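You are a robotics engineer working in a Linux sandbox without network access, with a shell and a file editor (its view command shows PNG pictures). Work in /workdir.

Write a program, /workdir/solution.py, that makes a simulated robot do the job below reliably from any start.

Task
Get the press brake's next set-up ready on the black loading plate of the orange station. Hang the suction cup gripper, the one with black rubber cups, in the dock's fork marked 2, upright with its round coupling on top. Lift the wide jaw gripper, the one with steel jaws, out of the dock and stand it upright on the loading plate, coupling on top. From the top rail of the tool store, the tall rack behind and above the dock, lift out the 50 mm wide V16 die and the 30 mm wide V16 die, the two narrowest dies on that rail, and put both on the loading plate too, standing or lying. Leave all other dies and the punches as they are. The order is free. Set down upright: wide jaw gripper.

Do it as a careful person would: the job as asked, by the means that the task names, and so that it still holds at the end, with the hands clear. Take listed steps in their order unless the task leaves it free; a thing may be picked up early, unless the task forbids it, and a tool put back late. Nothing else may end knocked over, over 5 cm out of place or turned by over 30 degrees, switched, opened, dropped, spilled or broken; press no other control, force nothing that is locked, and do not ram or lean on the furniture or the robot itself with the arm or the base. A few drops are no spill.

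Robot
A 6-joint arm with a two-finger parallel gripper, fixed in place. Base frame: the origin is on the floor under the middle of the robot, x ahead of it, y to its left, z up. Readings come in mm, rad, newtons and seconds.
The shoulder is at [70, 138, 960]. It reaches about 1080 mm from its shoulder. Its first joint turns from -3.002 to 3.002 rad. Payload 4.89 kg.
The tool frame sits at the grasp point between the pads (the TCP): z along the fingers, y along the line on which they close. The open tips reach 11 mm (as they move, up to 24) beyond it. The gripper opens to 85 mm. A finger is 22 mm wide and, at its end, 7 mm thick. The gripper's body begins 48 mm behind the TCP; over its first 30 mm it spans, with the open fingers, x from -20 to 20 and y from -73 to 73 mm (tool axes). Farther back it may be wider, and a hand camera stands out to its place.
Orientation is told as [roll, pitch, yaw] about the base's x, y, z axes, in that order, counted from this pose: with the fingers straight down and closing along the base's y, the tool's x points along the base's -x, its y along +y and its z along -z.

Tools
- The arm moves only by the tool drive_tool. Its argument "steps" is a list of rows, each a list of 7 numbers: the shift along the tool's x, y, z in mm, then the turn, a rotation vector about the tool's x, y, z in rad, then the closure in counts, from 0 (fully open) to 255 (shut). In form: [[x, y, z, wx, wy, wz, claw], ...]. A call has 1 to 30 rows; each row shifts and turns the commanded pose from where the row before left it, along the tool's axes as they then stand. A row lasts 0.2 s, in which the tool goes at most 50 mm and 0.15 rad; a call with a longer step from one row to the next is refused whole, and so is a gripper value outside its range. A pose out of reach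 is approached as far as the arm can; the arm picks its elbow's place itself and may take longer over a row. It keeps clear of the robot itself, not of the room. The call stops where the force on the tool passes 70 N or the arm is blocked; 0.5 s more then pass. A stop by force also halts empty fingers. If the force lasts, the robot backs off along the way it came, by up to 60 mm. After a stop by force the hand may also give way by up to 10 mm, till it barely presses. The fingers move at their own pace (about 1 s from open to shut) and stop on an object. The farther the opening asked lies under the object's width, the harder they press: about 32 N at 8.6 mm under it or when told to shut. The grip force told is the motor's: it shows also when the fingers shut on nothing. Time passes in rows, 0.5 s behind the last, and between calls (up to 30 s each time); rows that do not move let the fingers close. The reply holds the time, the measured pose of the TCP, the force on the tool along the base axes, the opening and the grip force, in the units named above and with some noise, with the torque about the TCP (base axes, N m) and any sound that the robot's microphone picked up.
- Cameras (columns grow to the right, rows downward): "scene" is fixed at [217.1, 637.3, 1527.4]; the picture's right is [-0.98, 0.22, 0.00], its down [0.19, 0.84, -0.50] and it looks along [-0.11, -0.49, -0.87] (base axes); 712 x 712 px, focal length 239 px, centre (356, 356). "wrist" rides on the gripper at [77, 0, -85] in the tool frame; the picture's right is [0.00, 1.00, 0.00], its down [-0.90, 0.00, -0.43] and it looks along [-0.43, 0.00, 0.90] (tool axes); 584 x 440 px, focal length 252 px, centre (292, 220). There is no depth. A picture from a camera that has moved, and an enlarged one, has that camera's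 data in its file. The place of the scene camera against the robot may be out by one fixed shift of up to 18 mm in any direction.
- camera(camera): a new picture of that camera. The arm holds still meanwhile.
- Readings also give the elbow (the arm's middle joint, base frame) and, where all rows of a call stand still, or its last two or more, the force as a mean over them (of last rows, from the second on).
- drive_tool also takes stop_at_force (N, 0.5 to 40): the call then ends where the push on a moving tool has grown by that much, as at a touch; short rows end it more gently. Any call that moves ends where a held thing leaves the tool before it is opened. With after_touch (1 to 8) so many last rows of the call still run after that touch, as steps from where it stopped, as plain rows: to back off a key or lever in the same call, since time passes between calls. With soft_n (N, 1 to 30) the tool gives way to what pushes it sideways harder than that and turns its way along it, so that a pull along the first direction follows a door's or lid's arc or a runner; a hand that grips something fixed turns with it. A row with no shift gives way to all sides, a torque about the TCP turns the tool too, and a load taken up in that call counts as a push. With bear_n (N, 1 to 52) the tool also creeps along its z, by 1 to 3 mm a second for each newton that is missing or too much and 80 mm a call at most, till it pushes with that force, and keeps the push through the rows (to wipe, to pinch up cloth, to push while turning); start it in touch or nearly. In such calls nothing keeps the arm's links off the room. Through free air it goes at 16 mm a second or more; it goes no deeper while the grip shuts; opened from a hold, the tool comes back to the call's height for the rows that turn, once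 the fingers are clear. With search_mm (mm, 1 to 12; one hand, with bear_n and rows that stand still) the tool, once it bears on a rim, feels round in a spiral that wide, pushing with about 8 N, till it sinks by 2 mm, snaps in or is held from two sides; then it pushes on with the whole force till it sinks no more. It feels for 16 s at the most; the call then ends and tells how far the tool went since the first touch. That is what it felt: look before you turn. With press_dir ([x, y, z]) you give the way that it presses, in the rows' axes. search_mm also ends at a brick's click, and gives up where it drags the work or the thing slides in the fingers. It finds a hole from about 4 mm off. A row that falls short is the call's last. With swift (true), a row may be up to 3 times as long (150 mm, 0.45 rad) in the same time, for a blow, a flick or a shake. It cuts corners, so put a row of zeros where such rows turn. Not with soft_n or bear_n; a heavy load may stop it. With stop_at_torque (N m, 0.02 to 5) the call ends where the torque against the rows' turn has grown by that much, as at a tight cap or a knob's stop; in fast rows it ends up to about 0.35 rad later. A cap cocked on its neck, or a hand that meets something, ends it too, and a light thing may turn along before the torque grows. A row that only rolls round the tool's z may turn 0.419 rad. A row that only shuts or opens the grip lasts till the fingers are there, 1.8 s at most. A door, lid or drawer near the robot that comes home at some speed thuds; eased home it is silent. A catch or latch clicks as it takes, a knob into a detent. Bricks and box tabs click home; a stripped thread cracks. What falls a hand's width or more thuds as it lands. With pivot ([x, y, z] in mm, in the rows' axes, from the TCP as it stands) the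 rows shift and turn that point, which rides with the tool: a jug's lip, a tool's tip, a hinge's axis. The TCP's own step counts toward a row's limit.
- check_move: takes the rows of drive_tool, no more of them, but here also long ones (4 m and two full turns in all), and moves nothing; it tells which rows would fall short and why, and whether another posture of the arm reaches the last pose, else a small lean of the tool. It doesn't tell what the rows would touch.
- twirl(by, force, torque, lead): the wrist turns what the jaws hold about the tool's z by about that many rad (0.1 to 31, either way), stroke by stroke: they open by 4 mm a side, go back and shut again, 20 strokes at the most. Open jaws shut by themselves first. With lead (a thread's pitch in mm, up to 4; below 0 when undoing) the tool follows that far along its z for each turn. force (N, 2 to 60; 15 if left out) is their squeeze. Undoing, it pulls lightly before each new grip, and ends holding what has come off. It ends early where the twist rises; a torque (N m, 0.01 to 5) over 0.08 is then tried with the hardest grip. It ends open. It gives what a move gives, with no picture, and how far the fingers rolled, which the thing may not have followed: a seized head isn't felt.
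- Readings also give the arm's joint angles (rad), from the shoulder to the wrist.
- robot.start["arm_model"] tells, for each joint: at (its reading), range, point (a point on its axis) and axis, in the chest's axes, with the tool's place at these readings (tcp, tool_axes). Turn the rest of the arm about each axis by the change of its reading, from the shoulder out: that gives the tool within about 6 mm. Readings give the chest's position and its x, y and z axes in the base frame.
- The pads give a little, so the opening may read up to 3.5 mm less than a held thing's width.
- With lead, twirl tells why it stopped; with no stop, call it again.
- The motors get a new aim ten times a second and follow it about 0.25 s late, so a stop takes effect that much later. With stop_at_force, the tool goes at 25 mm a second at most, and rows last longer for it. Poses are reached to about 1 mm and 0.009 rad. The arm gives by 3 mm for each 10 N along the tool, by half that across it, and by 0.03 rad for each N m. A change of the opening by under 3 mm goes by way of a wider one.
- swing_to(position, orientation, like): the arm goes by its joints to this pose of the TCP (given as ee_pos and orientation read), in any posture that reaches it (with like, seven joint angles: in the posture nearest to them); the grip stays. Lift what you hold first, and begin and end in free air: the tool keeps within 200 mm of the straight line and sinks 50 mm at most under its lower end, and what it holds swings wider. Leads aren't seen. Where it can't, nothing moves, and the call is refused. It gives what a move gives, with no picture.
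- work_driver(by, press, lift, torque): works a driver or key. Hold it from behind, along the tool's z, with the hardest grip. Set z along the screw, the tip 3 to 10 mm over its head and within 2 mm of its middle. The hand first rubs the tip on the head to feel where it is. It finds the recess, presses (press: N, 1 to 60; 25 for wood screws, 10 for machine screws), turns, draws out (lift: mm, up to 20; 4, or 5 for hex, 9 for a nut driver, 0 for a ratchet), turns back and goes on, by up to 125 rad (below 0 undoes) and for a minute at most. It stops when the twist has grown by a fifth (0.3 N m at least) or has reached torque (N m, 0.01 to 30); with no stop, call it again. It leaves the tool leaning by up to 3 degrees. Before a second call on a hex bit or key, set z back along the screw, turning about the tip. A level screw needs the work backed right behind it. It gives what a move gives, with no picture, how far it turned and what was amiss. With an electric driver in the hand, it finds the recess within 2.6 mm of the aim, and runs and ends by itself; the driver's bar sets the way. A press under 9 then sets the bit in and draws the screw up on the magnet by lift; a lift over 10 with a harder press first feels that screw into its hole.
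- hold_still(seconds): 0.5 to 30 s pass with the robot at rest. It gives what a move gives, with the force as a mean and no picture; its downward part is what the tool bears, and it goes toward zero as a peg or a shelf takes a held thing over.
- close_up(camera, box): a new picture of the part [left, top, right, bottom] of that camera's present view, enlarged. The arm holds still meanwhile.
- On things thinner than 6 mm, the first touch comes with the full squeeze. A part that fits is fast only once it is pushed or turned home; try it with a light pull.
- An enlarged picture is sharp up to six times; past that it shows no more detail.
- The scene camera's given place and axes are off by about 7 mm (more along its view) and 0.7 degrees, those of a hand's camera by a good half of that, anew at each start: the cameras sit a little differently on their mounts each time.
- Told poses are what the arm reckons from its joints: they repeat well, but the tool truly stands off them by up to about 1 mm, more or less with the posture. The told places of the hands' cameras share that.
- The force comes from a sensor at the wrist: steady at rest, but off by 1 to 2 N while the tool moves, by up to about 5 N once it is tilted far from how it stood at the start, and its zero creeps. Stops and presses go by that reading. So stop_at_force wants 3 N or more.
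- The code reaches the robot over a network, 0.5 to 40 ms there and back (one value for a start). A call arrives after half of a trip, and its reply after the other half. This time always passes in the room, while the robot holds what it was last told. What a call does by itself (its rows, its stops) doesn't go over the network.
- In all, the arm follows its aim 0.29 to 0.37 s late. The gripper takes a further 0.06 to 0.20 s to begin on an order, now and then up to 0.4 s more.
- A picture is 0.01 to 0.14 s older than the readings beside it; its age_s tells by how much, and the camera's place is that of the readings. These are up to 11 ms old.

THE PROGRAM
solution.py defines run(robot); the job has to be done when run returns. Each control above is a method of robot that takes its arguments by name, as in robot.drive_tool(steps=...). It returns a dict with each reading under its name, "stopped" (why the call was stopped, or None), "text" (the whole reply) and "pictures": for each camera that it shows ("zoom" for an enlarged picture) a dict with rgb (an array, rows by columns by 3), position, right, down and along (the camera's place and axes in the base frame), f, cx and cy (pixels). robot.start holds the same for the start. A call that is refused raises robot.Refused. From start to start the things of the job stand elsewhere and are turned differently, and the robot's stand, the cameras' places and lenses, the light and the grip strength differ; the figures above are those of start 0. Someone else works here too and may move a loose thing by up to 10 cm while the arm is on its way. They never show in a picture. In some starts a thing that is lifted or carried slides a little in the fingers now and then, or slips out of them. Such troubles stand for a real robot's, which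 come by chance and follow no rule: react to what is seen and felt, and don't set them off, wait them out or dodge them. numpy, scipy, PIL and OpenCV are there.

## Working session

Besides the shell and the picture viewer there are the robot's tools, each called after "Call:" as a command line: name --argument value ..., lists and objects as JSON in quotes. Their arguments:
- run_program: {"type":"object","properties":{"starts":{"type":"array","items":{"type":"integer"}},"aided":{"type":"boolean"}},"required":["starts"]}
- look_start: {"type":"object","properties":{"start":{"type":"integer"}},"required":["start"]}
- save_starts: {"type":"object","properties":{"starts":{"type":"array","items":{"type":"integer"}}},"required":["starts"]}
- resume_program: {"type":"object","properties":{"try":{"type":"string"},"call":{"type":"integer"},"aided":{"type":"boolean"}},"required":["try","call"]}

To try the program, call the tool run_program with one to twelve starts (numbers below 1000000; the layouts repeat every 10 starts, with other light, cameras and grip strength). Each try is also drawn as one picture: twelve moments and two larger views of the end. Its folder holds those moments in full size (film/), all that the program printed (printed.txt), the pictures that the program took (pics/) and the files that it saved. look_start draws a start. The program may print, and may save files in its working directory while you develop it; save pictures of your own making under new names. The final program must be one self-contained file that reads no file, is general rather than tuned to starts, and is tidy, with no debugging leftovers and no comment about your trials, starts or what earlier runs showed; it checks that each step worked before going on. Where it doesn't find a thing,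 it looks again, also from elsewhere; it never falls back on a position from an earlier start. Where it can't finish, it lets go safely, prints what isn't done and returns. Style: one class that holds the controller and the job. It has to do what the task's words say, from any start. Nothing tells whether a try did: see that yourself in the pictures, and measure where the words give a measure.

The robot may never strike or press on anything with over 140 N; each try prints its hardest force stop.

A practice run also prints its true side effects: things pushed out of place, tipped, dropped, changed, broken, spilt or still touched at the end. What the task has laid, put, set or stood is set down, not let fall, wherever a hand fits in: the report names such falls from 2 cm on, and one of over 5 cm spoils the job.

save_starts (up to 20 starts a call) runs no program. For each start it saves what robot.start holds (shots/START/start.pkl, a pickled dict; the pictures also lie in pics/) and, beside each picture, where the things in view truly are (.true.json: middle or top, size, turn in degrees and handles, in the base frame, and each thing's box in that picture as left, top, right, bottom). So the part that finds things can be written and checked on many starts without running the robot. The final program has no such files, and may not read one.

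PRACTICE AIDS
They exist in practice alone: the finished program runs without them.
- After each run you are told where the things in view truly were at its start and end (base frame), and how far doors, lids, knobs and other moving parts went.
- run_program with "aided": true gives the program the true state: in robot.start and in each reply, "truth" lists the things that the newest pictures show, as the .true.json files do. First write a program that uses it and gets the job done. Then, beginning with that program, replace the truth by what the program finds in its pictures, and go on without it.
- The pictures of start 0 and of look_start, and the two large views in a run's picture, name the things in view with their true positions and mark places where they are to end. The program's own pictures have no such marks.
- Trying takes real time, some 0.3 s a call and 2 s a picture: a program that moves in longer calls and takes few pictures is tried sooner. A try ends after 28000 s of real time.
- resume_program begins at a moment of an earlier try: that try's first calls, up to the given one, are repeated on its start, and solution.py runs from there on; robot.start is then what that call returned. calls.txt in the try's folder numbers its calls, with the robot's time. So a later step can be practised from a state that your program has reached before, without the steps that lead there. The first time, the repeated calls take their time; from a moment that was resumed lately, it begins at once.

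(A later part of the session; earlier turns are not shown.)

```bash
cd /workdir; cat dev/core.py
```

```text
"""Make the press brake's next set-up ready on the loading plate.

The station, the dock and the tool store form one rigid cell. The program finds it by the plate's
screws and the label of fork 2, and plans in its frame: the origin is on the floor under the middle
of the plate's loading area, y runs from the tool store to the station, z up. Every loose thing is
measured in a picture just before it is gripped. Lengths are in mm, forces in N.
"""
import cv2
import numpy as np
from scipy import ndimage
from scipy.optimize import least_squares
from scipy.spatial import cKDTree
from scipy.spatial.transform import Rotation

X, Y, Z = np.eye(3)

# The arm: first joint, link lengths, joint ranges, and the tool's axes at zero orientation.
SHOULDER = np.array([60.0, 0.0, 960.0])
UPPER_ARM, FOREARM, SIDE_OFFSET, WRIST_LINK, HAND = 425.0, 392.0, 134.0, 100.0, 242.0
JOINT_RANGE = np.array([[-2.96, 2.96], [-1.65, 1.95], [0.04, 2.86], [-1.15, 4.76], [-2.96, 2.96], [-3.05, 3.05]])
TOOL_AT_ZERO = np.diag([-1.0, 1.0, -1.0])

# The loading plate and the white screws in it.
PLATE_Z = 800.0
PLATE_MIDDLE = np.array([25.0, 0.0, PLATE_Z])
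SCREWS = np.array([(x, y, PLATE_Z - 1) for x, y in [
    (-67.4, -105.0), (-4.2, -105.0), (58.9, -105.0), (101.0, -103.9), (144.0, -102.9),
    (-67.3, -38.9), (-4.2, -38.8), (50.9, -38.8), (88.9, -36.8), (131.0, -35.8),
    (-67.3, 24.3), (-1.3, 24.3), (55.8, 24.3), (-64.3, 67.4), (3.7, 64.3), (55.7, 64.4), (7.7, 101.4), (57.8, 101.4),
    (113.0, 29.3), (113.0, 50.3), (113.0, 71.3), (113.0, 92.4), (133.0, 29.3), (133.0, 50.3), (133.0, 71.3), (133.0, 92.4)]])

# The dock: the label of fork 2, its strokes, and a hanging gripper's flange relative to that label.
LABEL = np.array([-306.0, -783.5, 800.0])
DIGIT_TWO = np.array([(8.5, -10.5), (3.1, -15.5), (-5.9, -14.2), (-8.0, -6.8), (-4.0, -2.3), (10.5, 12.4), (-9.0, 12.8)])
LABEL_TO_SEAT = np.array([0.0, 91.5, -10.0])
FINGER_ROOM = 11.0  # this far before its seat, a finger fits behind a hanging flange

# A gripper's coupling. Its place is the middle of the flange's upper face.
FLANGE_WIDTH, FLANGE_THICKNESS, FLANGE_HEIGHT = 68.0, 12.0, 122.0
FLANGE_RADIUS, BOSS_RADIUS, BOSS_HEIGHT = 33.3, 15.7, 12.0
RIM_GRIP, DEEP_GRIP = 10.0, 22.0  # how far the fingertips reach under the flange's upper face

# The dies on the top rail.
DIE_FACE_Y, DIE_TOP_Z, DIE_LENGTH, DIE_THICKNESS = -1026.0, 1495.0, 160.0, 28.0
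DIE_SECTION = (-520.0, -200.0)
DIE_GRIP_Z, DIE_LIFT_Z, RACK_FRONT_Y = 1420.0, 1460.0, -900.0
FINGER_GAP = 18.0


class SetupJob:
    """The arm's controller, its vision and the job."""

    def __init__(self, robot):
        self.robot = robot
        self.reading = robot.start
        self.origin, self.axes = np.zeros(3), np.eye(3)  # the cell in the base frame
        self.mount = np.zeros(6)  # the wrist camera's turn and shift from its told pose
        self.aim = self.measured_pose()  # the commanded pose in the base frame
        self.claw = 0
        self.sightings = []
        self.seat = None
        lens = robot.start["pictures"]["wrist"]
        position, tool = self.aim
        self.lens = lens
        self.lens_position = tool.T @ (lens["position"] - position)
        self.lens_axes = tool.T @ np.column_stack([lens["right"], lens["down"], lens["along"]])

    # ---------------------------------------------------------------- geometry

    @staticmethod
    def turn(axis, angle):
        return Rotation.from_rotvec(axis * angle).as_matrix()

    def tool_down(self, heading, lean=0.0):
        """Fingers down and the camera's side toward heading, leaning away from it (degrees)."""
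        return self.turn(Z, np.radians(heading - 180)) @ self.turn(Y, np.radians(-lean)) @ TOOL_AT_ZERO

    def tool_level(self, yaw=0.0):
        """Fingers toward the tool store, turned by yaw degrees, with the camera underneath."""
        return self.turn(Z, np.radians(yaw)) @ np.column_stack([-Z, X, -Y])

    @staticmethod
    def tip_reach(opening):
        """How far the fingertips stand beyond the TCP at this opening."""
        return np.sqrt(57.15 ** 2 - (opening / 2 - 5) ** 2) - 32.95

    def arm_pose(self, q):
        pitch = q[1] + q[2] - q[3]
        wrist = [UPPER_ARM * np.sin(q[1]) + FOREARM * np.sin(q[1] + q[2]) + WRIST_LINK * np.cos(pitch), SIDE_OFFSET,
                 UPPER_ARM * np.cos(q[1]) + FOREARM * np.cos(q[1] + q[2]) - WRIST_LINK * np.sin(pitch)]
        tool = Rotation.from_euler("ZYX", [q[0], pitch, np.pi / 2 - q[4]]).as_matrix() @ TOOL_AT_ZERO @ self.turn(Z, q[5])
        return SHOULDER + self.turn(Z, q[0]) @ wrist + HAND * tool[:, 2], tool

    def arm_joints(self, position, tool):
        """The elbow-up joint angles for a pose in the base frame."""
        wrist = position - HAND * tool[:, 2] - SHOULDER
        reach = np.sqrt(max(wrist[0] ** 2 + wrist[1] ** 2 - SIDE_OFFSET ** 2, 0.0))
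        pan = np.arctan2(wrist[1], wrist[0]) - np.arctan2(SIDE_OFFSET, reach)
        pitch, side, roll = Rotation.from_matrix(self.turn(Z, -pan) @ tool @ TOOL_AT_ZERO).as_euler("YXZ")
        out, up = reach - WRIST_LINK * np.cos(pitch), wrist[2] + WRIST_LINK * np.sin(pitch)
        bend = (out ** 2 + up ** 2 - UPPER_ARM ** 2 - FOREARM ** 2) / (2 * UPPER_ARM * FOREARM)
        elbow = np.arccos(np.clip(bend, -1, 1))
        lift = np.arctan2(out, up) - np.arctan2(FOREARM * np.sin(elbow), UPPER_ARM + FOREARM * np.cos(elbow))
        q = np.array([pan, lift, elbow, (lift + elbow - pitch + 1.3) % (2 * np.pi) - 1.3, np.pi / 2 - side, -roll])
        if reach == 0 or (q < JOINT_RANGE[:, 0]).any() or (q > JOINT_RANGE[:, 1]).any():
            raise RuntimeError("a pose is out of the arm's reach")
        return q

    # ---------------------------------------------------------------- motion

    def measured_pose(self):
        turned = Rotation.from_euler("xyz", self.reading["orientation"]).as_matrix()
        return np.array(self.reading["ee_pos"], float), turned @ TOOL_AT_ZERO

    def to_base(self, position, tool):
        return self.origin + self.axes @ np.asarray(position, float), self.axes @ tool

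    @property
    def position(self):
        return self.axes.T @ (self.measured_pose()[0] - self.origin)

    @property
    def tool(self):
        return self.axes.T @ self.aim[1]

    def follow(self, poses, **options):
        """Drive through poses in the base frame. Returns whether the robot stopped on the way."""
        for first in range(0, len(poses), 30):
            path = [self.aim] + poses[first:first + 30]
            rows = [[*map(float, a[1].T @ (b[0] - a[0])), *map(float, Rotation.from_matrix(a[1].T @ b[1]).as_rotvec()), self.claw]
                    for a, b in zip(path, path[1:])]
            self.reading = self.robot.drive_tool(steps=rows, **options)
            if self.reading["stopped"]:
                position, tool = self.measured_pose()
                self.aim = position, path[0][1] if np.allclose(path[0][1], path[-1][1], atol=1e-3) else tool
                return True
            self.aim = path[-1]
        return False

    def glide(self, pose_at, step):
        """Follow pose_at(0..1) with a soft start and end. Returns whether the robot stopped on the way."""
        samples = [pose_at(s) for s in np.linspace(0, 1, 21)]
        rows = max(max(np.linalg.norm(b[0] - a[0]) / step, Rotation.from_matrix(a[1].T @ b[1]).magnitude() / 0.135)
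                   for a, b in zip(samples, samples[1:])) * 20
        count = int(np.ceil(rows)) + 3
        speed = np.minimum(1, np.minimum(np.arange(1, count + 1), np.arange(count, 0, -1)) / 3)
        return self.follow([pose_at(s) for s in np.cumsum(speed) / speed.sum()] + [pose_at(1.0)])

    def straight_path(self, goal):
        position, tool = self.aim
        rotation = Rotation.from_matrix(tool.T @ goal[1]).as_rotvec()
        return lambda s: (position + s * (goal[0] - position), tool @ self.turn(rotation, s))

    def joint_path(self, goal):
        first, last = self.arm_joints(*self.aim), self.arm_joints(*goal)
        return lambda s: self.arm_pose(first + s * (last - first))

    def move(self, position, tool=None, step=45.0, sweep=False):
        """Go through free air to a pose in the cell, in a line or by the joints, and make sure of the arrival."""
        goal = self.to_base(position, self.tool if tool is None else tool)
        path = self.joint_path if sweep else self.straight_path
        for _ in range(3):
            if self.glide(path(goal), step):
                raise RuntimeError(f"a move was stopped: {self.reading['stopped']}")
            reached, turned = self.measured_pose()
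            miss, skew = np.linalg.norm(reached - goal[0]), Rotation.from_matrix(turned.T @ goal[1]).magnitude()
            if miss < 1.5 and skew < 0.02:
                return
            self.aim = reached, goal[1] if skew < 0.02 else turned
        if miss > 4 or skew > 0.04:
            raise RuntimeError("the arm fell short of a pose")

    def feel(self, position, force, step=5.0):
        """Go slowly in a line to a position in the cell. Returns whether something was touched on the way."""
        goal = self.to_base(position, self.tool)
        path, count = self.straight_path(goal), int(np.linalg.norm(goal[0] - self.aim[0]) / step) + 1
        return self.follow([path(s) for s in np.linspace(0, 1, count + 1)[1:]], stop_at_force=force)

    def rest(self, rows=3):
        self.follow([self.aim] * rows)

    def set_opening(self, opening):
        self.claw = int(np.interp(opening, [0, 8.7, 31.2, 58.5, 75.6, 85], [255, 230, 160, 80, 30, 0]))
        self.rest()

    def holds(self, width):
        return self.claw == 255 and width - 5 < self.reading["gripper_width"] < width + 2.5

    def rise(self, height):
        if self.position[2] < height - 2:
            self.move([*self.position[:2], height])

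    # ---------------------------------------------------------------- pictures

    @staticmethod
    def make_view(picture, camera):
        axes = np.column_stack([picture["right"], picture["down"], picture["along"]])
        return dict(picture, camera=camera, position=np.array(picture["position"], float), axes=axes)

    def look(self, camera="wrist"):
        return self.make_view(self.robot.camera(camera=camera)["pictures"][camera], camera)

    def close_up(self, view, pixels):
        """An enlarged picture of the part of a camera's present view that holds these pixels."""
        size = np.array(view["rgb"].shape[1::-1])
        low = np.clip(pixels.min(0), 0, size - 60)
        high = np.clip(pixels.max(0), low + 60, size)
        reply = self.robot.close_up(camera=view["camera"], box=[int(v) for v in (*low, *high)])
        return self.make_view(reply["pictures"]["zoom"], view["camera"])

    def look_at(self, middle, half):
        """An enlarged wrist picture of the box round a point of the cell."""
        position, tool = self.measured_pose()
        view = dict(self.lens, camera="wrist", position=position + tool @ self.lens_position, axes=tool @ self.lens_axes)
        corners = np.array(np.meshgrid([-1, 1], [-1, 1], [-1, 1])).reshape(3, -1).T
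        return self.close_up(view, self.project(view, middle + corners * half))

    def view_from(self, target, distance, tool):
        """Bring the wrist camera to a distance from a point of the cell, with that point in the picture's middle."""
        self.move(target - tool @ (self.lens_position + distance * self.lens_axes[:, 2]), tool, sweep=True)

    def camera_pose(self, view):
        """A picture's place and axes in the cell."""
        mount = self.mount if view["camera"] == "wrist" else np.zeros(6)
        position = view["position"] + view["axes"] @ mount[3:]
        return self.axes.T @ (position - self.origin), self.axes.T @ view["axes"] @ self.turn(mount[:3], 1.0)

    def project(self, view, points):
        position, axes = self.camera_pose(view)
        seen = (np.asarray(points, float) - position) @ axes
        return view["f"] * seen[..., :2] / np.maximum(seen[..., 2:], 1e-3) + [view["cx"], view["cy"]]

    def on_level(self, view, pixels, height):
        """Where the rays through these pixels meet a level plane."""
        position, axes = self.camera_pose(view)
        flat = (pixels - [view["cx"], view["cy"]]) / view["f"]
        rays = flat @ axes[:, :2].T + axes[:, 2]
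        return position + rays * (height - position[2]) / np.minimum(rays[..., 2:], -1e-3)

    def flatten(self, view, middle, half, pitch, axes=(X, Y)):
        """The picture as it lies on a plane of the cell, and each of its pixels' place there."""
        across, down = (np.arange(-int(h / pitch), int(h / pitch) + 1) * pitch for h in np.broadcast_to(half, 2))
        places = middle + across[None, :, None] * axes[0] + down[:, None, None] * axes[1]
        pixels = np.clip(self.project(view, places) - 0.5, -1e4, 1e4).astype(np.float32)
        image = cv2.remap(view["rgb"], pixels[..., 0], pixels[..., 1], cv2.INTER_LINEAR, borderMode=cv2.BORDER_REPLICATE)
        return image.astype(np.float32), places

    @staticmethod
    def polar(radius, pitch):
        """Distance and bearing of the cells of a square filter."""
        reach = int(radius / pitch) + 2
        y, x = np.mgrid[-reach:reach + 1, -reach:reach + 1] * pitch
        return np.hypot(x, y).astype(np.float32), np.arctan2(y, x).astype(np.float32)

    # ---------------------------------------------------------------- finding things

    def find_screws(self, view, middle, half, pitch, contrast):
        """The places of white rings on a dark ground at the plate's level."""
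        image, places = self.flatten(view, np.array([*middle[:2], SCREWS[0, 2]]), half, pitch)
        white, bright = image.min(2), image.max(2)
        radius, bearing = self.polar(10.5, pitch)
        ring, ground = [], []
        for angle in np.arange(6) * np.pi / 3:
            sector = np.cos(bearing - angle) > 0.86
            for results, source, inner, outer in ((ring, white, 3.2, 6.2), (ground, bright, 8.3, 10.5)):
                weights = (sector & (radius >= inner) & (radius <= outer)).astype(np.float32)
                results.append(cv2.filter2D(source, -1, weights / weights.sum()))
        light, dark = np.min(ring, 0), np.max(ground, 0)
        score = (light - dark) / (np.mean(ring, 0) + 20)
        found = []
        for row, column in np.argwhere((score > contrast) & (score == ndimage.maximum_filter(score, int(10 / pitch)))):
            spot = np.array([column, row], float)
            for _ in range(3):
                patch = cv2.getRectSubPix(white, radius.shape, tuple(spot))
                cover = np.clip(2 * (patch - dark[row, column]) / (light - dark)[row, column] - 0.5, 0, 1)
                cover = np.where(radius < 4.5, 1, cover) * (radius < 9)
                spot += np.array(ndimage.center_of_mass(cover))[::-1] - radius.shape[0] // 2
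            found.append(places[0, 0] + pitch * np.array([*spot, 0]))
        return np.reshape(found, (-1, 3))
< truncated lines 281-363 >
...ing", best, place)
        return place if best > 0.4 else None

    def find_dies(self, view):
        """The left and right x of each die's bright face on the top rail."""
        middle = np.array([np.mean(DIE_SECTION), DIE_FACE_Y, DIE_TOP_Z])
        bands = []
        for drop in (22, 90):
            image, places = self.flatten(view, middle - drop * Z, (np.ptp(DIE_SECTION) / 2, 8), 0.25, (X, Z))
            profile = np.median(image.mean(2), axis=0)
            lit = profile > np.maximum(0.5 * ndimage.maximum_filter1d(profile, 41), 0.25 * profile.max())
            spans = [places[0, run[0], 0] for run in ndimage.find_objects(ndimage.label(lit)[0])]
            bands.append(np.array([(span[0], span[-1]) for span in spans if len(span) > 30]).reshape(-1, 2))
        dies = [(upper + lower) / 2 for upper in bands[0] for lower in bands[1] if np.abs(upper - lower).max() < 2.5]
        self.note("dies", np.round(dies, 1).tolist())
        return dies

    def note(self, *what):
        pass

    # ---------------------------------------------------------------- surveying the cell

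    def locate_station(self):
        """Find the plate roughly: in the scene picture, else by looking round with the wrist camera."""
        if self.search_station(self.make_view(self.robot.start["pictures"]["scene"], "scene")):
            return
        self.rise(1230)
        joints = self.arm_joints(*self.aim)
        for roll in (0.0, 1.3, 2.6, -1.3, -2.6):
            self.move(*self.arm_pose(np.append(joints[:5], roll)), sweep=True)
            if self.search_station(self.look()):
                return
        if not self.search_station(self.look("scene")):
            raise RuntimeError("the loading plate was not found")

    def calibrate(self):
        """Fit the cell's pose and the wrist camera's mount to all landmarks seen so far."""
        origin, axes = self.origin, self.axes

        def misfit(guess):
            self.mount, self.origin, self.axes = guess[:6], origin + guess[6:9], axes @ self.turn(Z, guess[9])
            parts = [guess[:3] / 0.007, guess[3:6] / 4, self.origin[2:]]
            for view, pixels, points, tolerance in self.sightings:
                scale = np.linalg.norm(points - self.camera_pose(view)[0], axis=1, keepdims=True) / view["f"]
                parts.append(((self.project(view, points) - pixels) * scale / tolerance).ravel())
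            return np.concatenate(parts)

        fit = least_squares(misfit, np.append(self.mount, np.zeros(4)), loss="soft_l1", x_scale="jac")
        typical = np.median(np.abs(misfit(fit.x)))
        self.note("calibrated", typical, self.mount * [1e3, 1e3, 1e3, 1, 1, 1], self.origin, np.degrees(np.arctan2(self.axes[1, 0], self.axes[0, 0])))
        if typical > 3:
            raise RuntimeError("the pictures of the cell do not agree")

    def survey_plate(self):
        """Measure the plate and the wrist camera's mount from several sides."""
        self.rise(1150)
        for heading in (200, 270, 130):
            self.view_from(PLATE_MIDDLE, 480, self.tool_down(heading))
            if self.adopt_plate(self.look_at(PLATE_MIDDLE, (230, 230, 0)), PLATE_MIDDLE, 280):
                break
        else:
            raise RuntimeError("the loading plate was not found from above")
        for heading, lean in ((120, -12), (180, 0), (280, 20), (240, -25), (320, 0), (90, 10), (200, -20)):
            self.view_from(PLATE_MIDDLE, 370, self.tool_down(heading, lean))
            view = self.look_at(PLATE_MIDDLE, (135, 135, 0))
            match = self.match_screws(self.find_screws(view, PLATE_MIDDLE, 165, 0.5, 0.4))
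            if match and abs(match[0]) < 0.1:
                self.sightings.append((view, self.project(view, match[2]), match[3], 0.3))
            if len(self.sightings) == 4:
                break
        if len(self.sightings) < 3:
            raise RuntimeError("too few of the plate's screws were seen")
        self.calibrate()

    def survey_dock(self):
        """Find the fork marked 2 and check that it is free."""
        self.rise(1050)
        labels = []
        for heading, lean in ((90, 0), (180, -22), (135, -10), (45, 0)):
            self.view_from(LABEL + 45 * Y, 290, self.tool_down(heading, lean))
            view = self.look_at(LABEL + 45 * Y, (55, 95, 10))
            place = self.find_label(view)
            if place is not None:
                labels.append((view, self.project(view, [place]), LABEL[None], 0.4))
            if len(labels) == 2:
                break
        else:
            raise RuntimeError("the fork marked 2 was not found")
        self.sightings += labels
        self.calibrate()
        view, pixels = labels[-1][:2]
        self.seat = self.on_level(view, pixels, LABEL[2])[0] + LABEL_TO_SEAT
        self.note("seat", self.seat, [self.on_level(v, p, LABEL[2])[0] for v, p, _, _ in labels])
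        if self.find_coupling([view], self.seat, 20) is not None:
            raise RuntimeError("the fork marked 2 is taken")

    # ---------------------------------------------------------------- the grippers

    def over_coupling(self, place, depth):
        """The TCP's position at which the shut fingertips are this deep under a flange's upper face."""
        return place + (self.tip_reach(FLANGE_WIDTH) - depth) * Z

    def grip_coupling(self, place, depth, opening):
        """Look at a coupling from just above it, and grip its flange. Returns its place, or None."""
        self.set_opening(opening)
        for _ in range(3):
            self.move(place + 60 * Z)
            seen = self.find_coupling([self.look_at(place, (50, 50, 0))], place, 15)
            if seen is None:
                return None
            place, moved = seen, np.linalg.norm(seen - place)
            if moved < 6:
                break
        self.move(place + 35 * Z)
        if not self.feel(self.over_coupling(place, depth), 6):
            self.set_opening(0)
            if self.holds(FLANGE_WIDTH):
                return place
        self.set_opening(opening)
        self.rise(place[2] + 60)
        return None

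    def held_coupling(self):
        """The held flange's offset from the TCP, as the wrist camera shows it."""
        view = self.look_at(self.position - 4 * Z, (45, 45, 12))
        place = self.find_coupling([view], self.position, 12, np.arange(-16.0, 14.0))
        if place is None:
            raise RuntimeError("the gripper in the hand was not seen")
        self.note("held offset", place - self.position)
        return place - self.position

    def set_down(self, position):
        """Lower what is held till it rests, which is expected with the TCP at this position."""
        if not (self.feel(position + 4 * Z, 5) or self.feel(position - 8 * Z, 5, step=1.0)):
            raise RuntimeError("the held thing found no support")
        self.note("set down", self.position - position)
        if self.position[2] > position[2] + 12:
            raise RuntimeError("the held thing met something on its way down")

    def shift_in_fork(self, place, goal):
        """Move a hanging gripper along its fork, holding the flange by its rim above the prongs."""
        place = self.grip_coupling(place, RIM_GRIP, 77)
        if place is None:
            raise RuntimeError("the hanging gripper could not be gripped")
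        self.feel(self.over_coupling(place, RIM_GRIP) + 5 * Z, 35, step=2)
        self.feel(self.over_coupling(goal, RIM_GRIP) + 5 * Z, 10, step=2)
        self.set_down(self.over_coupling(goal, RIM_GRIP))
        self.set_opening(77)

    def hang_suction_gripper(self):
        standing = PLATE_MIDDLE + FLANGE_HEIGHT * Z
        for heading in (240, 300, 200, 270):
            self.rise(1050)
            self.view_from(standing, 280, self.tool_down(heading, -10))
            place = self.find_coupling([self.look_at(standing, (160, 160, 0))], standing, 140, pitch=0.8)
            if place is not None:
                self.move(place + 100 * Z, self.tool_down(240), sweep=True)
                if self.grip_coupling(place, DEEP_GRIP, 85) is not None:
                    break
        else:
            raise RuntimeError("the suction cup gripper could not be picked up")
        self.feel(self.position + 25 * Z, 35)
        self.rise(1020)
        front = self.seat + 95 * Y
        self.move(front + 130 * Z, self.tool_down(180), sweep=True)
        self.move(front + 20 * Z)
        offset = self.held_coupling()
        parked = self.seat + FINGER_ROOM * Y
        self.move(front - 15 * Y + 6 * Z - offset)
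        if self.feel(parked + 6 * Z - offset, 8):
            raise RuntimeError("the suction cup gripper did not go into the fork")
        self.set_down(parked - offset)
        self.set_opening(76)
        self.rise(parked[2] + 60)
        self.shift_in_fork(parked, self.seat)
        self.rise(self.seat[2] + 80)
        hung = self.find_coupling([self.look_at(self.seat, (50, 50, 0))], self.seat, 15)
        if hung is None or np.linalg.norm(hung - self.seat) > 8:
            raise RuntimeError("the suction cup gripper does not hang in its fork")
        self.set_opening(85)

    def fetch_wide_jaw_gripper(self):
        self.rise(1050)
        row = self.seat + 130 * X
        self.view_from(row, 300, self.tool_down(160, -10))
        place = self.find_coupling([self.look_at(row, (110, 70, 0))], row, (70, 25), pitch=0.8)
        if place is None:
            raise RuntimeError("the wide jaw gripper was not found in the dock")
        self.move(place + 100 * Z, self.tool_down(180), sweep=True)
        parked = np.array([place[0], self.seat[1] + FINGER_ROOM, place[2]])
        self.shift_in_fork(place, parked)
        self.rise(parked[2] + 60)
        place = self.grip_coupling(parked, DEEP_GRIP, 76)
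        if place is None:
            raise RuntimeError("the wide jaw gripper could not be gripped")
        lifted = self.over_coupling(place, DEEP_GRIP) + 5 * Z
        self.feel(lifted, 35, step=2)
        if self.feel(lifted + 80 * Y, 10):
            raise RuntimeError("the wide jaw gripper did not come out of its fork")
        self.move(self.position + 40 * Y + 60 * Z)
        self.rise(1020)
        goal = np.array([7.0, 78.0, PLATE_Z + FLANGE_HEIGHT])
        self.move(goal + 100 * Z, self.tool_down(270), sweep=True)
        self.move(goal + 50 * Z)
        offset = self.held_coupling()
        self.move(goal + 35 * Z - offset)
        self.set_down(goal - offset)
        self.set_opening(85)
        self.move(self.position + 70 * Z, step=15)
        if self.find_coupling([self.look_at(goal, (50, 50, 0))], goal, 15) is None:
            raise RuntimeError("the wide jaw gripper does not stand on the plate")

    # ---------------------------------------------------------------- the dies

    def go_to_rack_hub(self):
        self.move([-330, -700, 1250], self.tool_down(95), sweep=True)

    def measure_die(self, width, near):
        """Look at the rail from before it. Returns the die's middle and the gaps to its left and right."""
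        for x in (near, near + 35, near - 35):
            self.move([x, RACK_FRONT_Y, DIE_LIFT_Z], self.tool_level(), sweep=True)
            dies = self.find_dies(self.look_at([np.mean(DIE_SECTION), DIE_FACE_Y, DIE_TOP_Z - 60], (165, 0, 70)))
            for left, right in dies:
                if abs(right - left + 1 - width) < 3:
                    middle = (left + right) / 2
                    before = max([edge for _, edge in dies if edge < left], default=DIE_SECTION[0])
                    after = min([edge for edge, _ in dies if edge > right], default=DIE_SECTION[1])
                    return middle, middle - width / 2 - before, after - middle - width / 2
        raise RuntimeError(f"the {width:.0f} mm die was not found on the top rail")

    def slide_die(self, edge, distance):
        """Hook a fingertip's corner into the joint at a die's right edge and draw the die to the left."""
        tool = self.tool_level(36)
        self.set_opening(75.6)
        corner = tool @ [0, 37.8, self.tip_reach(75.6)]
        start = np.array([edge + 4.5, DIE_FACE_Y, DIE_TOP_Z - 112]) - corner
        self.move(start + 70 * Y, tool)
        self.move(start + 10 * Y, step=20)
        if not self.feel(start - 8 * Y, 3, step=1.0):
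            raise RuntimeError("the finger did not find the dies' face")
        self.note("touch", self.position + corner)
        along, press = tool.T @ -X, [float(v) for v in tool.T @ -Y]
        for stride in [0.0] + [0.2] * 3 + [0.5] * 10:
            rows = [[*map(float, stride * along), 0, 0, 0, self.claw]] * 20
            self.reading = self.robot.drive_tool(steps=rows if stride else rows[:5], bear_n=7, press_dir=press)
            self.note("slide", self.position + corner, self.axes.T @ self.reading["contact_force"], self.reading["stopped"])
            if self.reading["stopped"] or start[0] - self.position[0] > distance + 5:
                break
        self.aim = self.measured_pose()[0], self.aim[1]
        self.feel(self.position + tool @ [0, 6, -6], 10)
        self.move(self.position + tool @ [0, 0, -20] + 5 * Y, step=10)
        self.move(self.position + 50 * Y)

    def fetch_die(self, width, spot):
        self.rise(1050)
        self.go_to_rack_hub()
        middle = np.mean(DIE_SECTION) - 30
        for _ in range(6):
            self.set_opening(85)
            middle, left, right = self.measure_die(width, middle)
            if right < FINGER_GAP:
                self.slide_die(middle + width / 2, FINGER_GAP + 6 - right)
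                continue
            grasp = np.array([middle, DIE_FACE_Y - DIE_THICKNESS + 3 + self.tip_reach(width), DIE_GRIP_Z])
            self.set_opening(width + 9)
            self.move(grasp + 40 * Y)
            if not self.feel(grasp, 5):
                self.set_opening(0)
                if self.holds(width):
                    break
                self.set_opening(width + 9)
            self.move(self.position + 60 * Y, step=15)
        else:
            raise RuntimeError(f"the {width:.0f} mm die could not be gripped")
        self.feel([*grasp[:2], DIE_LIFT_Z], 35)
        self.move([grasp[0], RACK_FRONT_Y, DIE_LIFT_Z], step=30)
        self.look()
        self.go_to_rack_hub()
        self.move([*spot, 1050], self.tool_down(270), sweep=True)
        self.move([*spot, PLATE_Z + 75])
        self.look()
        self.set_down(np.array([*spot, PLATE_Z + 3 + self.tip_reach(width)]))
        self.set_opening(width + 9)
        self.move(self.position + 50 * Z, step=15)
        self.rise(1050)
        self.set_opening(85)
        self.look_at(PLATE_MIDDLE, (135, 135, 0))

    def run(self):
        self.locate_station()
        self.survey_plate()
        self.survey_dock()
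        self.hang_suction_gripper()
        self.fetch_die(30.0, (53.0, -24.0))
        self.fetch_die(50.0, (-48.0, -24.0))
        self.fetch_wide_jaw_gripper()
        self.rise(1150)
        self.look()


def run(robot):
    SetupJob(robot).run()
```

```bash
cd /workdir; cat dev/tail.py; cat mont.py; ls runs | tail -30; cat geo.py
```

```text
# ---- development wrapper
import pickle, traceback, time
np.set_printoptions(suppress=True, linewidth=200, precision=2)
class Dev(SetupJob):
    n = 0
    def note(self, *what):
        print('   ', *[np.round(w, 2) if isinstance(w, (float, np.floating, np.ndarray)) else w for w in what])
    def keep(self, v):
        Dev.n += 1
        d = dict(v, origin=self.origin, cell=self.axes, mount=self.mount, tcp=self.position, tool=self.tool, width=self.reading['gripper_width'])
        pickle.dump(d, open('v%03d.pkl' % Dev.n, 'wb')); print('  pic', Dev.n, v['camera'], round(v['f']))
        return v
    def look(self, *a): return self.keep(super().look(*a))
    def close_up(self, *a): return self.keep(super().close_up(*a))
    def follow(self, poses, **o):
        import inspect
        st = super().follow(poses, **o); r = self.reading
        who = '/'.join(f.function for f in inspect.stack()[1:4] if f.function not in ('glide',))
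        print('%6.1f %-42s' % (r['clock'], who), self.position.round(1), 'e', (self.axes.T @ (self.measured_pose()[0] - self.aim[0])).round(1), 'F', (self.axes.T @ r['contact_force']).round(1), 'w', r['gripper_width'], r['stopped'] or '', {k: v for k, v in r.items() if 'sound' in k} or '')
        return st
def run(robot):
    job = Dev(robot)
    try:
        job.run()
    except Exception:
        print(traceback.format_exc()); print(job.reading['text'])
import sys,pickle,numpy as np
from PIL import Image,ImageDraw
def load(p):
    if p.endswith('.pkl'): return pickle.load(open(p,'rb'))['rgb']
    return np.array(Image.open(p).convert('RGB'))
def mont(out,paths,cols=2,g=0.6,sc=1.0):
    ims=[Image.fromarray((255*(load(p)/255.)**g).astype(np.uint8)) for p in paths]
    ims=[i.resize((int(i.width*sc),int(i.height*sc)),Image.LANCZOS) for i in ims]
    w=max(i.width for i in ims);h=max(i.height for i in ims)
    M=Image.new('RGB',(w*cols,h*((len(ims)+cols-1)//cols)))
    for k,(i,p) in enumerate(zip(ims,paths)):
        ImageDraw.Draw(i).text((3,3),'/'.join(p.split('/')[-3:]),fill=(255,255,0))
        M.paste(i,((k%cols)*w,(k//cols)*h))
    M.save(out)
if __name__=='__main__':
    mont(sys.argv[1],sys.argv[5:],int(sys.argv[2]),float(sys.argv[3]),float(sys.argv[4]))
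002_start1
003_start2
004_start2
006_start2
007_start2
008_start2
009_start2
010_start2
011_start2
012_start2
013_start1
013_start2
014_start1
015_start2
016_start2
017_start2
018_start30
018_start31
018_start32
018_start33
018_start34
018_start35
018_start36
018_start37
018_start38
018_start39
import pickle,json,numpy as np,cv2
from PIL import Image,ImageDraw
from scipy.spatial.transform import Rotation as Rot
def Rz(a): return Rot.from_rotvec([0,0,a]).as_matrix()
def cellof(i):
    T={t['name']:t for t in json.load(open(f'/workdir/shots/{i%10}/pics/000_scene.true.json'))['things']}
    f=T['second gripper fork']; C=Rz(np.radians(f['yaw']-180))
    return np.array([*f['top'][:2],0.])-C@np.array([-306,-692,0.]),C
class Cam:
    def __init__(s,d,o=None,C=None):
        if isinstance(d,str): d=pickle.load(open(d,'rb'))
        o=d['o'] if o is None else o; C=d['C'] if C is None else C
        s.p=C.T@(np.array(d['position'])-o); s.A=C.T@np.column_stack([d['right'],d['down'],d['along']])
        s.f,s.cx,s.cy=d['f'],d['cx'],d['cy']; s.rgb=d['rgb']; s.d=d
    def proj(s,P):
        q=(np.asarray(P,float)-s.p)@s.A
        return np.stack([s.cx+s.f*q[...,0]/q[...,2],s.cy+s.f*q[...,1]/q[...,2]],-1),q[...,2]
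    def ray(s,u,v): 
        r=s.A@np.array([(u-s.cx)/s.f,(v-s.cy)/s.f,1]); return r/np.linalg.norm(r)
    def hit(s,u,v,ax,val):
        r=s.ray(u,v); return s.p+r*(val-s.p[ax])/r[ax]
    def rect(s,o,eu,ev,nu,nv):
        U,V=np.meshgrid(np.arange(nu),np.arange(nv))
        P=np.array(o,float)+U[...,None]*np.array(eu,float)+V[...,None]*np.array(ev,float)
        uv,z=s.proj(P); uv[z<=0]=-10
        return cv2.remap(s.rgb,(uv[...,0]-.5).astype(np.float32),(uv[...,1]-.5).astype(np.float32),cv2.INTER_CUBIC)
def scene(i,c='scene'):
    return Cam(pickle.load(open(f'/workdir/shots/{i}/start.pkl','rb'))['pictures'][c],*cellof(i))
def tri(obs):
    A=np.zeros((3,3));b=np.zeros(3)
    for c,u,v in obs:
        r=c.ray(u,v);M=np.eye(3)-np.outer(r,r);A+=M;b+=M@c.p
    P=np.linalg.solve(A,b)
    return P.round(1),[np.round(c.proj(P)[0]-[u,v],1).tolist() for c,u,v in obs]
def gam(a,g=0.6): return (255*(a/255.)**g).astype(np.uint8)
def wire(c,boxes,sc=1,g=0.55):
    im=Image.fromarray(gam(c.rgb,g)); im=im.resize((int(im.width*sc),int(im.height*sc)),Image.LANCZOS); d=ImageDraw.Draw(im)
    cols=[(255,0,255),(0,255,0),(0,255,255),(255,255,0),(80,120,255),(255,80,80)]
    for k,(lo,hi) in enumerate(boxes):
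        V=np.array([[(lo,hi)[(i>>a)&1][a] for a in range(3)] for i in range(8)],float)
        for i in range(8):
            for a in range(3):
                if not (i>>a)&1:
                    P=V[i]+np.linspace(0,1,40)[:,None]*(V[i|1<<a]-V[i]); uv,z=c.proj(P); uv=uv[z>20]*sc
                    if len(uv)>1: d.line([tuple(x) for x in np.clip(uv,-5000,5000)],fill=cols[k%6])
    return im
def grid(im,o,sc,step=50,flipv=False):
    im=Image.fromarray(im); d=ImageDraw.Draw(im)
    for x in range(-3000,3000,step):
        u=(x-o[0])*sc
        if 0<=u<im.width: d.line([(u,0),(u,8)],fill=(0,255,0)); d.text((u+2,8),str(x),fill=(0,255,0))
        v=(o[1]-x)*sc
        if 0<=v<im.height: d.line([(0,v),(8,v)],fill=(0,255,0)); d.text((10,v-4),str(x),fill=(0,255,0))
        for y in range(-3000,3000,step):
            v=(o[1]-y)*sc
            if 0<=u<im.width and 0<=v<im.height: d.ellipse([u-1,v-1,u+1,v+1],fill=(0,255,0))
    return im
def sheet(ims,cols,out):
    w=max(i.width for i in ims);h=max(i.height for i in ims)
    M=Image.new('RGB',(w*cols,h*((len(ims)+cols-1)//cols)))
    for k,i in enumerate(ims): M.paste(i,((k%cols)*w,(k//cols)*h))
    M.save(out)
```

```bash
cd /workdir; sed -n 278,366p dev/core.py; cat dev/lib.py
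```

```text
            found.append(places[0, 0] + pitch * np.array([*spot, 0]))
        return np.reshape(found, (-1, 3))

    def match_screws(self, found):
        """Lay the plate's screw pattern over the places found: its turn, its shift and the matched pairs, or None."""
        if len(found) < 11:
            return None
        best = (0, None, None)
        for angle in np.radians(np.arange(0, 360, 1.5)):
            shifts = (found[:, None] - SCREWS @ self.turn(Z, angle).T).reshape(-1, 3)
            votes = cKDTree(shifts).query_ball_point(shifts, 6.0, return_length=True)
            if votes.max() > best[0]:
                best = (votes.max(), angle, shifts[votes.argmax()])
        _, angle, shift = best
        for _ in range(3):
            distance, screws = cKDTree(SCREWS @ self.turn(Z, angle).T + shift).query(found)
            near = distance < 7
            seen, known = found[near], SCREWS[screws[near]]
            spread = (known - known.mean(0)).T @ (seen - seen.mean(0))
            angle = np.arctan2(spread[0, 1] - spread[1, 0], spread[0, 0] + spread[1, 1])
            shift = seen.mean(0) - self.turn(Z, angle) @ known.mean(0)
        return (angle, shift, seen, known) if len(seen) >= 11 else None

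    def adopt_plate(self, view, middle, half):
        """Search a picture for the plate and, if it is there, move the cell's frame onto it."""
        match = self.match_screws(self.find_screws(view, middle, half, 1.0, 0.15))
        if match:
            self.origin = self.origin + self.axes @ match[1]
            self.axes = self.axes @ self.turn(Z, match[0])
        return match is not None

    def search_station(self, view):
        """Enlarge the orange parts of a picture that lie within reach, till one shows the plate."""
        red, green, blue = cv2.blur(view["rgb"], (3, 3)).astype(float).transpose(2, 0, 1)
        pixels = np.argwhere((red > 60) & (red > 1.4 * green) & (red > 1.8 * blue))[::3, ::-1] + 0.5
        places = self.on_level(view, pixels, PLATE_Z)
        places = places[np.linalg.norm(self.origin + places @ self.axes.T - SHOULDER, axis=1) < 1150]
        for _ in range(3):
            if len(places) < 20:
                break
            crowds = cKDTree(places).query_ball_point(places[::len(places) // 200 + 1], 170)
            middle = places[max(crowds, key=len)].mean(0)
            rim = middle + 400 * np.array([self.turn(Z, angle) @ X for angle in np.arange(12) * np.pi / 6])
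            if self.adopt_plate(view, middle, 450) or self.adopt_plate(self.close_up(view, self.project(view, rim)), middle, 450):
                return True
            places = places[np.linalg.norm(places - middle, axis=1) > 200]
        return False

    def find_label(self, view):
        """Where the picture shows the digit 2 on the dock, or None."""
        pitch = 0.25
        image, places = self.flatten(view, LABEL, 50, pitch)
        digit = np.zeros((177, 145), np.uint8)
        strokes = np.round(DIGIT_TWO / pitch + [72, 88]).astype(np.int32)
        cv2.polylines(digit, [strokes], False, 255, int(5.6 / pitch), cv2.LINE_AA)
        _, score, _, corner = cv2.minMaxLoc(cv2.matchTemplate(image.min(2), digit.astype(np.float32), cv2.TM_CCOEFF_NORMED))
        return places[corner[1] + 88, corner[0] + 72] if score > 0.75 else None

    def circle_score(self, view, middle, half, radius, pitch):
        """For each place on a level plane: how much of a circle round it runs along edges."""
        margin = int(radius / pitch) + 3
        image, places = self.flatten(view, middle, np.asarray(half) + (margin + 1e-6) * pitch, pitch)
        smooth = cv2.GaussianBlur(np.log(image.mean(2) + 12), (0, 0), 1.0)
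        gx, gy = cv2.Sobel(smooth, -1, 1, 0) / 8, cv2.Sobel(smooth, -1, 0, 1) / 8
        slope = np.hypot(gx, gy) + 1e-6
        weight = np.minimum(slope / 0.03, 1) / slope ** 2
        distance, bearing = self.polar(radius, pitch)
        ring = np.exp(-((distance - radius) / pitch) ** 2 / 2)
        ring /= ring.sum()
        score = (cv2.filter2D((gx * gx - gy * gy) * weight, -1, ring * np.cos(2 * bearing))
                 + cv2.filter2D(2 * gx * gy * weight, -1, ring * np.sin(2 * bearing)))
        return score[margin:-margin, margin:-margin], places[margin:-margin, margin:-margin]

    def find_coupling(self, views, middle, half, rises=(0.0,), pitch=0.5):
        """The place of an upright gripper's coupling near middle, at one of these rises above it, or None."""
        best, place = 0.0, None
        for rise in rises:
            total = 0
            for view in views:
                boss, _ = self.circle_score(view, middle + (rise + BOSS_HEIGHT) * Z, half, BOSS_RADIUS, pitch)
                flange, places = self.circle_score(view, middle + rise * Z, half, FLANGE_RADIUS, pitch)
                total = total + (flange + boss) / (2 * len(views))
            if total.max() > best:
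                best, place = total.max(), places[np.unravel_index(total.argmax(), total.shape)]
        self.note("coupling", best, place)
        return place if best > 0.4 else None

    def find_dies(self, view):
        """The left and right x of each die's bright face on the top rail."""
import numpy as np, cv2, pickle, json
from scipy.spatial.transform import Rotation as Rot
R0=np.diag([-1.,1.,-1.])
def Rz(a): return Rot.from_rotvec([0,0,a]).as_matrix()
def Rx(a): return Rot.from_rotvec([a,0,0]).as_matrix()
def Ry(a): return Rot.from_rotvec([0,a,0]).as_matrix()
def unit(v):
    v=np.asarray(v,float); return v/np.linalg.norm(v)
def frame(z,x):
    z=unit(z); x=np.asarray(x,float); x=unit(x-z*(x@z)); return np.column_stack([x,np.cross(z,x),z])
class B:
    def __init__(s,robot):
        s.r=robot; s.last=robot.start; s.claw=0; s.n=0
        s.p,s.R=s.pose()
    def pose(s):
        return np.array(s.last['ee_pos'],float), Rot.from_euler('xyz',s.last['orientation']).as_matrix()@R0
    def truth(s):
        T={}
        for t in s.last['truth']: T.setdefault(t['name'],t)
        return T
    def cell(s):
        f=s.truth()['second gripper fork']; a=np.radians(f['yaw']-180)
        s.C=Rz(a); s.o=np.array([*f['top'][:2],0.])-s.C@np.array([-306,-692,0.])
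    def go(s,p,R,step=45,turn=0.14,claw=None,tail=0,**kw):
        """cell frame"""
        return s.move(s.o+s.C@np.array(p,float),s.C@R,step,turn,claw,tail,**kw)
    def move(s,p,R,step=45,turn=0.14,claw=None,tail=0,**kw):
        if claw is not None: s.claw=claw
        p0,Ra=s.pose()
        w=Rot.from_matrix(Ra.T@R).as_rotvec()
        n=int(max(1,np.ceil(np.linalg.norm(p-p0)/step),np.ceil(np.linalg.norm(w)/turn)))
        p0,Ra=s.p,s.R
        w=Rot.from_matrix(Ra.T@R).as_rotvec()
        rows=[];Rc=Ra
        for i in range(n):
            rows.append([*(Rc.T@(p-p0)/n),*(w/n),s.claw]); Rc=Rc@Rot.from_rotvec(w/n).as_matrix()
        rows+= [[0,0,0,0,0,0,s.claw]]*tail
        for i in range(0,len(rows),30):
            s.last=s.r.drive_tool(steps=[[float(v) for v in r] for r in rows[i:i+30]],**kw)
            if s.last['stopped']: break
        s.p,s.R=s.pose()
        e=s.p-p; ew=Rot.from_matrix(s.R.T@R).as_rotvec()
        print('move->',np.round(s.C.T@(s.p-s.o),1),'err',e.round(1),ew.round(3),'q',s.last['joint angles'],'F',s.last['contact_force'],'T',s.last['wrist_torque'],'w',s.last['gripper_width'],s.last['grip_force'],'t',s.last['clock'],s.last['stopped'],list(s.last.get('pictures',{})))
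        return s.last
    def grip(s,claw):
        s.claw=claw
        s.last=s.r.drive_tool(steps=[[0,0,0,0,0,0,claw]]*3)
        print('grip',claw,s.last['gripper_width'],s.last['grip_force'],s.last['contact_force'],s.last['wrist_torque'])
    def keep(s,name,pic):
        d=dict(pic); d['o']=s.o; d['C']=s.C; d['ee']=s.pose()
        pickle.dump(d,open(f'{name}.pkl','wb'))
    def snap(s,name,cam='wrist'):
        r=s.r.camera(camera=cam); s.keep(name,r['pictures'][cam]); s.tr=r.get('truth',[]); return r
    def zoom(s,name,target,half,cam='wrist',pic=None):
        pic=pic or s.r.camera(camera=cam)['pictures'][cam]
        d=s.o+s.C@np.array(target,float)-pic['position']
        u=pic['cx']+pic['f']*(d@pic['right'])/(d@pic['along']); v=pic['cy']+pic['f']*(d@pic['down'])/(d@pic['along'])
        H,W=pic['rgb'].shape[:2]
        box=[int(max(0,u-half)),int(max(0,v-half)),int(min(W,u+half)),int(min(H,v+half))]
        r=s.r.close_up(camera=cam,box=box); s.keep(name,r['pictures']['zoom']); 
        z=r['pictures']['zoom']; print('zoom',name,box,z['rgb'].shape,z['f'],z['cx'],z['cy'],z['along'],pic['along'])
        return r
    # ---- kinematics (base frame)
    LIM=np.array([[-2.967,2.967],[-1.658,1.954],[0.035,2.862],[-1.152,4.765],[-2.967,2.967],[-3.054,3.054]])
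    def q(s): return np.delete(np.array(s.last['joint angles'],float),2)
    @staticmethod
    def fk(q):
        A=Rz(q[0]); ph=q[1]+q[2]-q[3]
        w=np.array([425*np.sin(q[1])+392*np.sin(q[1]+q[2])+100*np.cos(ph),134,425*np.cos(q[1])+392*np.cos(q[1]+q[2])-100*np.sin(ph)])
        R=A@Ry(ph)@Rx(np.pi/2-q[4])@R0@Rz(q[5])
        return np.array([60,0,960.])+A@w+242*R[:,2],R
    @staticmethod
    def ik(p,R,flip=False):
        W=p-242*R[:,2]-[60,0,960]; r2=W[0]**2+W[1]**2-134**2
        if r2<=0: return None
        r=np.sqrt(r2); q1=np.arctan2(W[1],W[0])-np.arctan2(134,r)
        ph,a,c=Rot.from_matrix(Rz(-q1)@R@R0).as_euler('YXZ')
        q5=np.pi/2-a;q6=-c
        if flip: ph+=np.pi; q5=-q5; q6=(q6+2*np.pi)%(2*np.pi)-np.pi
        x=r-100*np.cos(ph); z=W[2]+100*np.sin(ph)
        c3=(x*x+z*z-425**2-392**2)/(2*425*392)
        if abs(c3)>1: return None
        q3=np.arccos(c3); q2=np.arctan2(x,z)-np.arctan2(392*np.sin(q3),425+392*c3)
        q4=(q2+q3-ph+1.3)%(2*np.pi)-1.3
        return np.array([q1,q2,q3,q4,q5,q6])
    def jgo(s,p,R,step=45,turn=0.14,claw=None):
        if claw is not None: s.claw=claw
        P=s.o+s.C@np.array(p,float); RR=s.C@R
        q1=s.ik(P,RR); q0=s.ik(*s.pose())
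        assert q1 is not None and (q1>s.LIM[:,0]).all() and (q1<s.LIM[:,1]).all(), q1
        n=2
        while True:
            T=[s.fk(q0+(q1-q0)*k/n) for k in range(n+1)]
            rows=[[*(a[1].T@(b[0]-a[0])),*Rot.from_matrix(a[1].T@b[1]).as_rotvec(),s.claw] for a,b in zip(T,T[1:])]
            A=np.array(rows)
            if np.linalg.norm(A[:,:3],axis=1).max()<step and np.linalg.norm(A[:,3:6],axis=1).max()<turn: break
            n+=1
        for i in range(0,len(rows),30):
            s.last=s.r.drive_tool(steps=[[float(v) for v in r] for r in rows[i:i+30]])
            if s.last['stopped']: break
        s.p,s.R=s.pose()
        print('jgo',np.round(s.C.T@(s.p-s.o),1),'err',(s.p-P).round(1),Rot.from_matrix(s.R.T@RR).as_rotvec().round(3),'q',s.q(),(s.q()-q1).round(3),'F',s.last['contact_force'],'T',s.last['wrist_torque'],'w',s.last['gripper_width'],'t',s.last['clock'],s.last['stopped'])
    def dies(s):
        for t in s.tr:
            if 'centre' in t and 'size' in t and (t['centre'][2]>1300 and 'die' in t['name'] and (s.C.T@(t['centre']-s.o))[0]<-200 or 0 and t['centre'][2]<830 and 'die' in t['name'] and (s.C.T@(t['centre']-s.o))[1]>-500):
                print('   truth',t['name'],t['size'],(s.C.T@(np.array(t['centre'])-s.o)).round(1),t['yaw'],t['tilt'])
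    def rest(s,n=3):
        s.last=s.r.drive_tool(steps=[[0,0,0,0,0,0,s.claw]]*n); s.p,s.R=s.pose()
        print('rest',np.round(s.C.T@(s.p-s.o),1),'F',(s.C.T@s.last['contact_force']).round(1),'T',(s.C.T@s.last['wrist_torque']).round(2),'w',s.last['gripper_width'],s.last['grip_force'])
```

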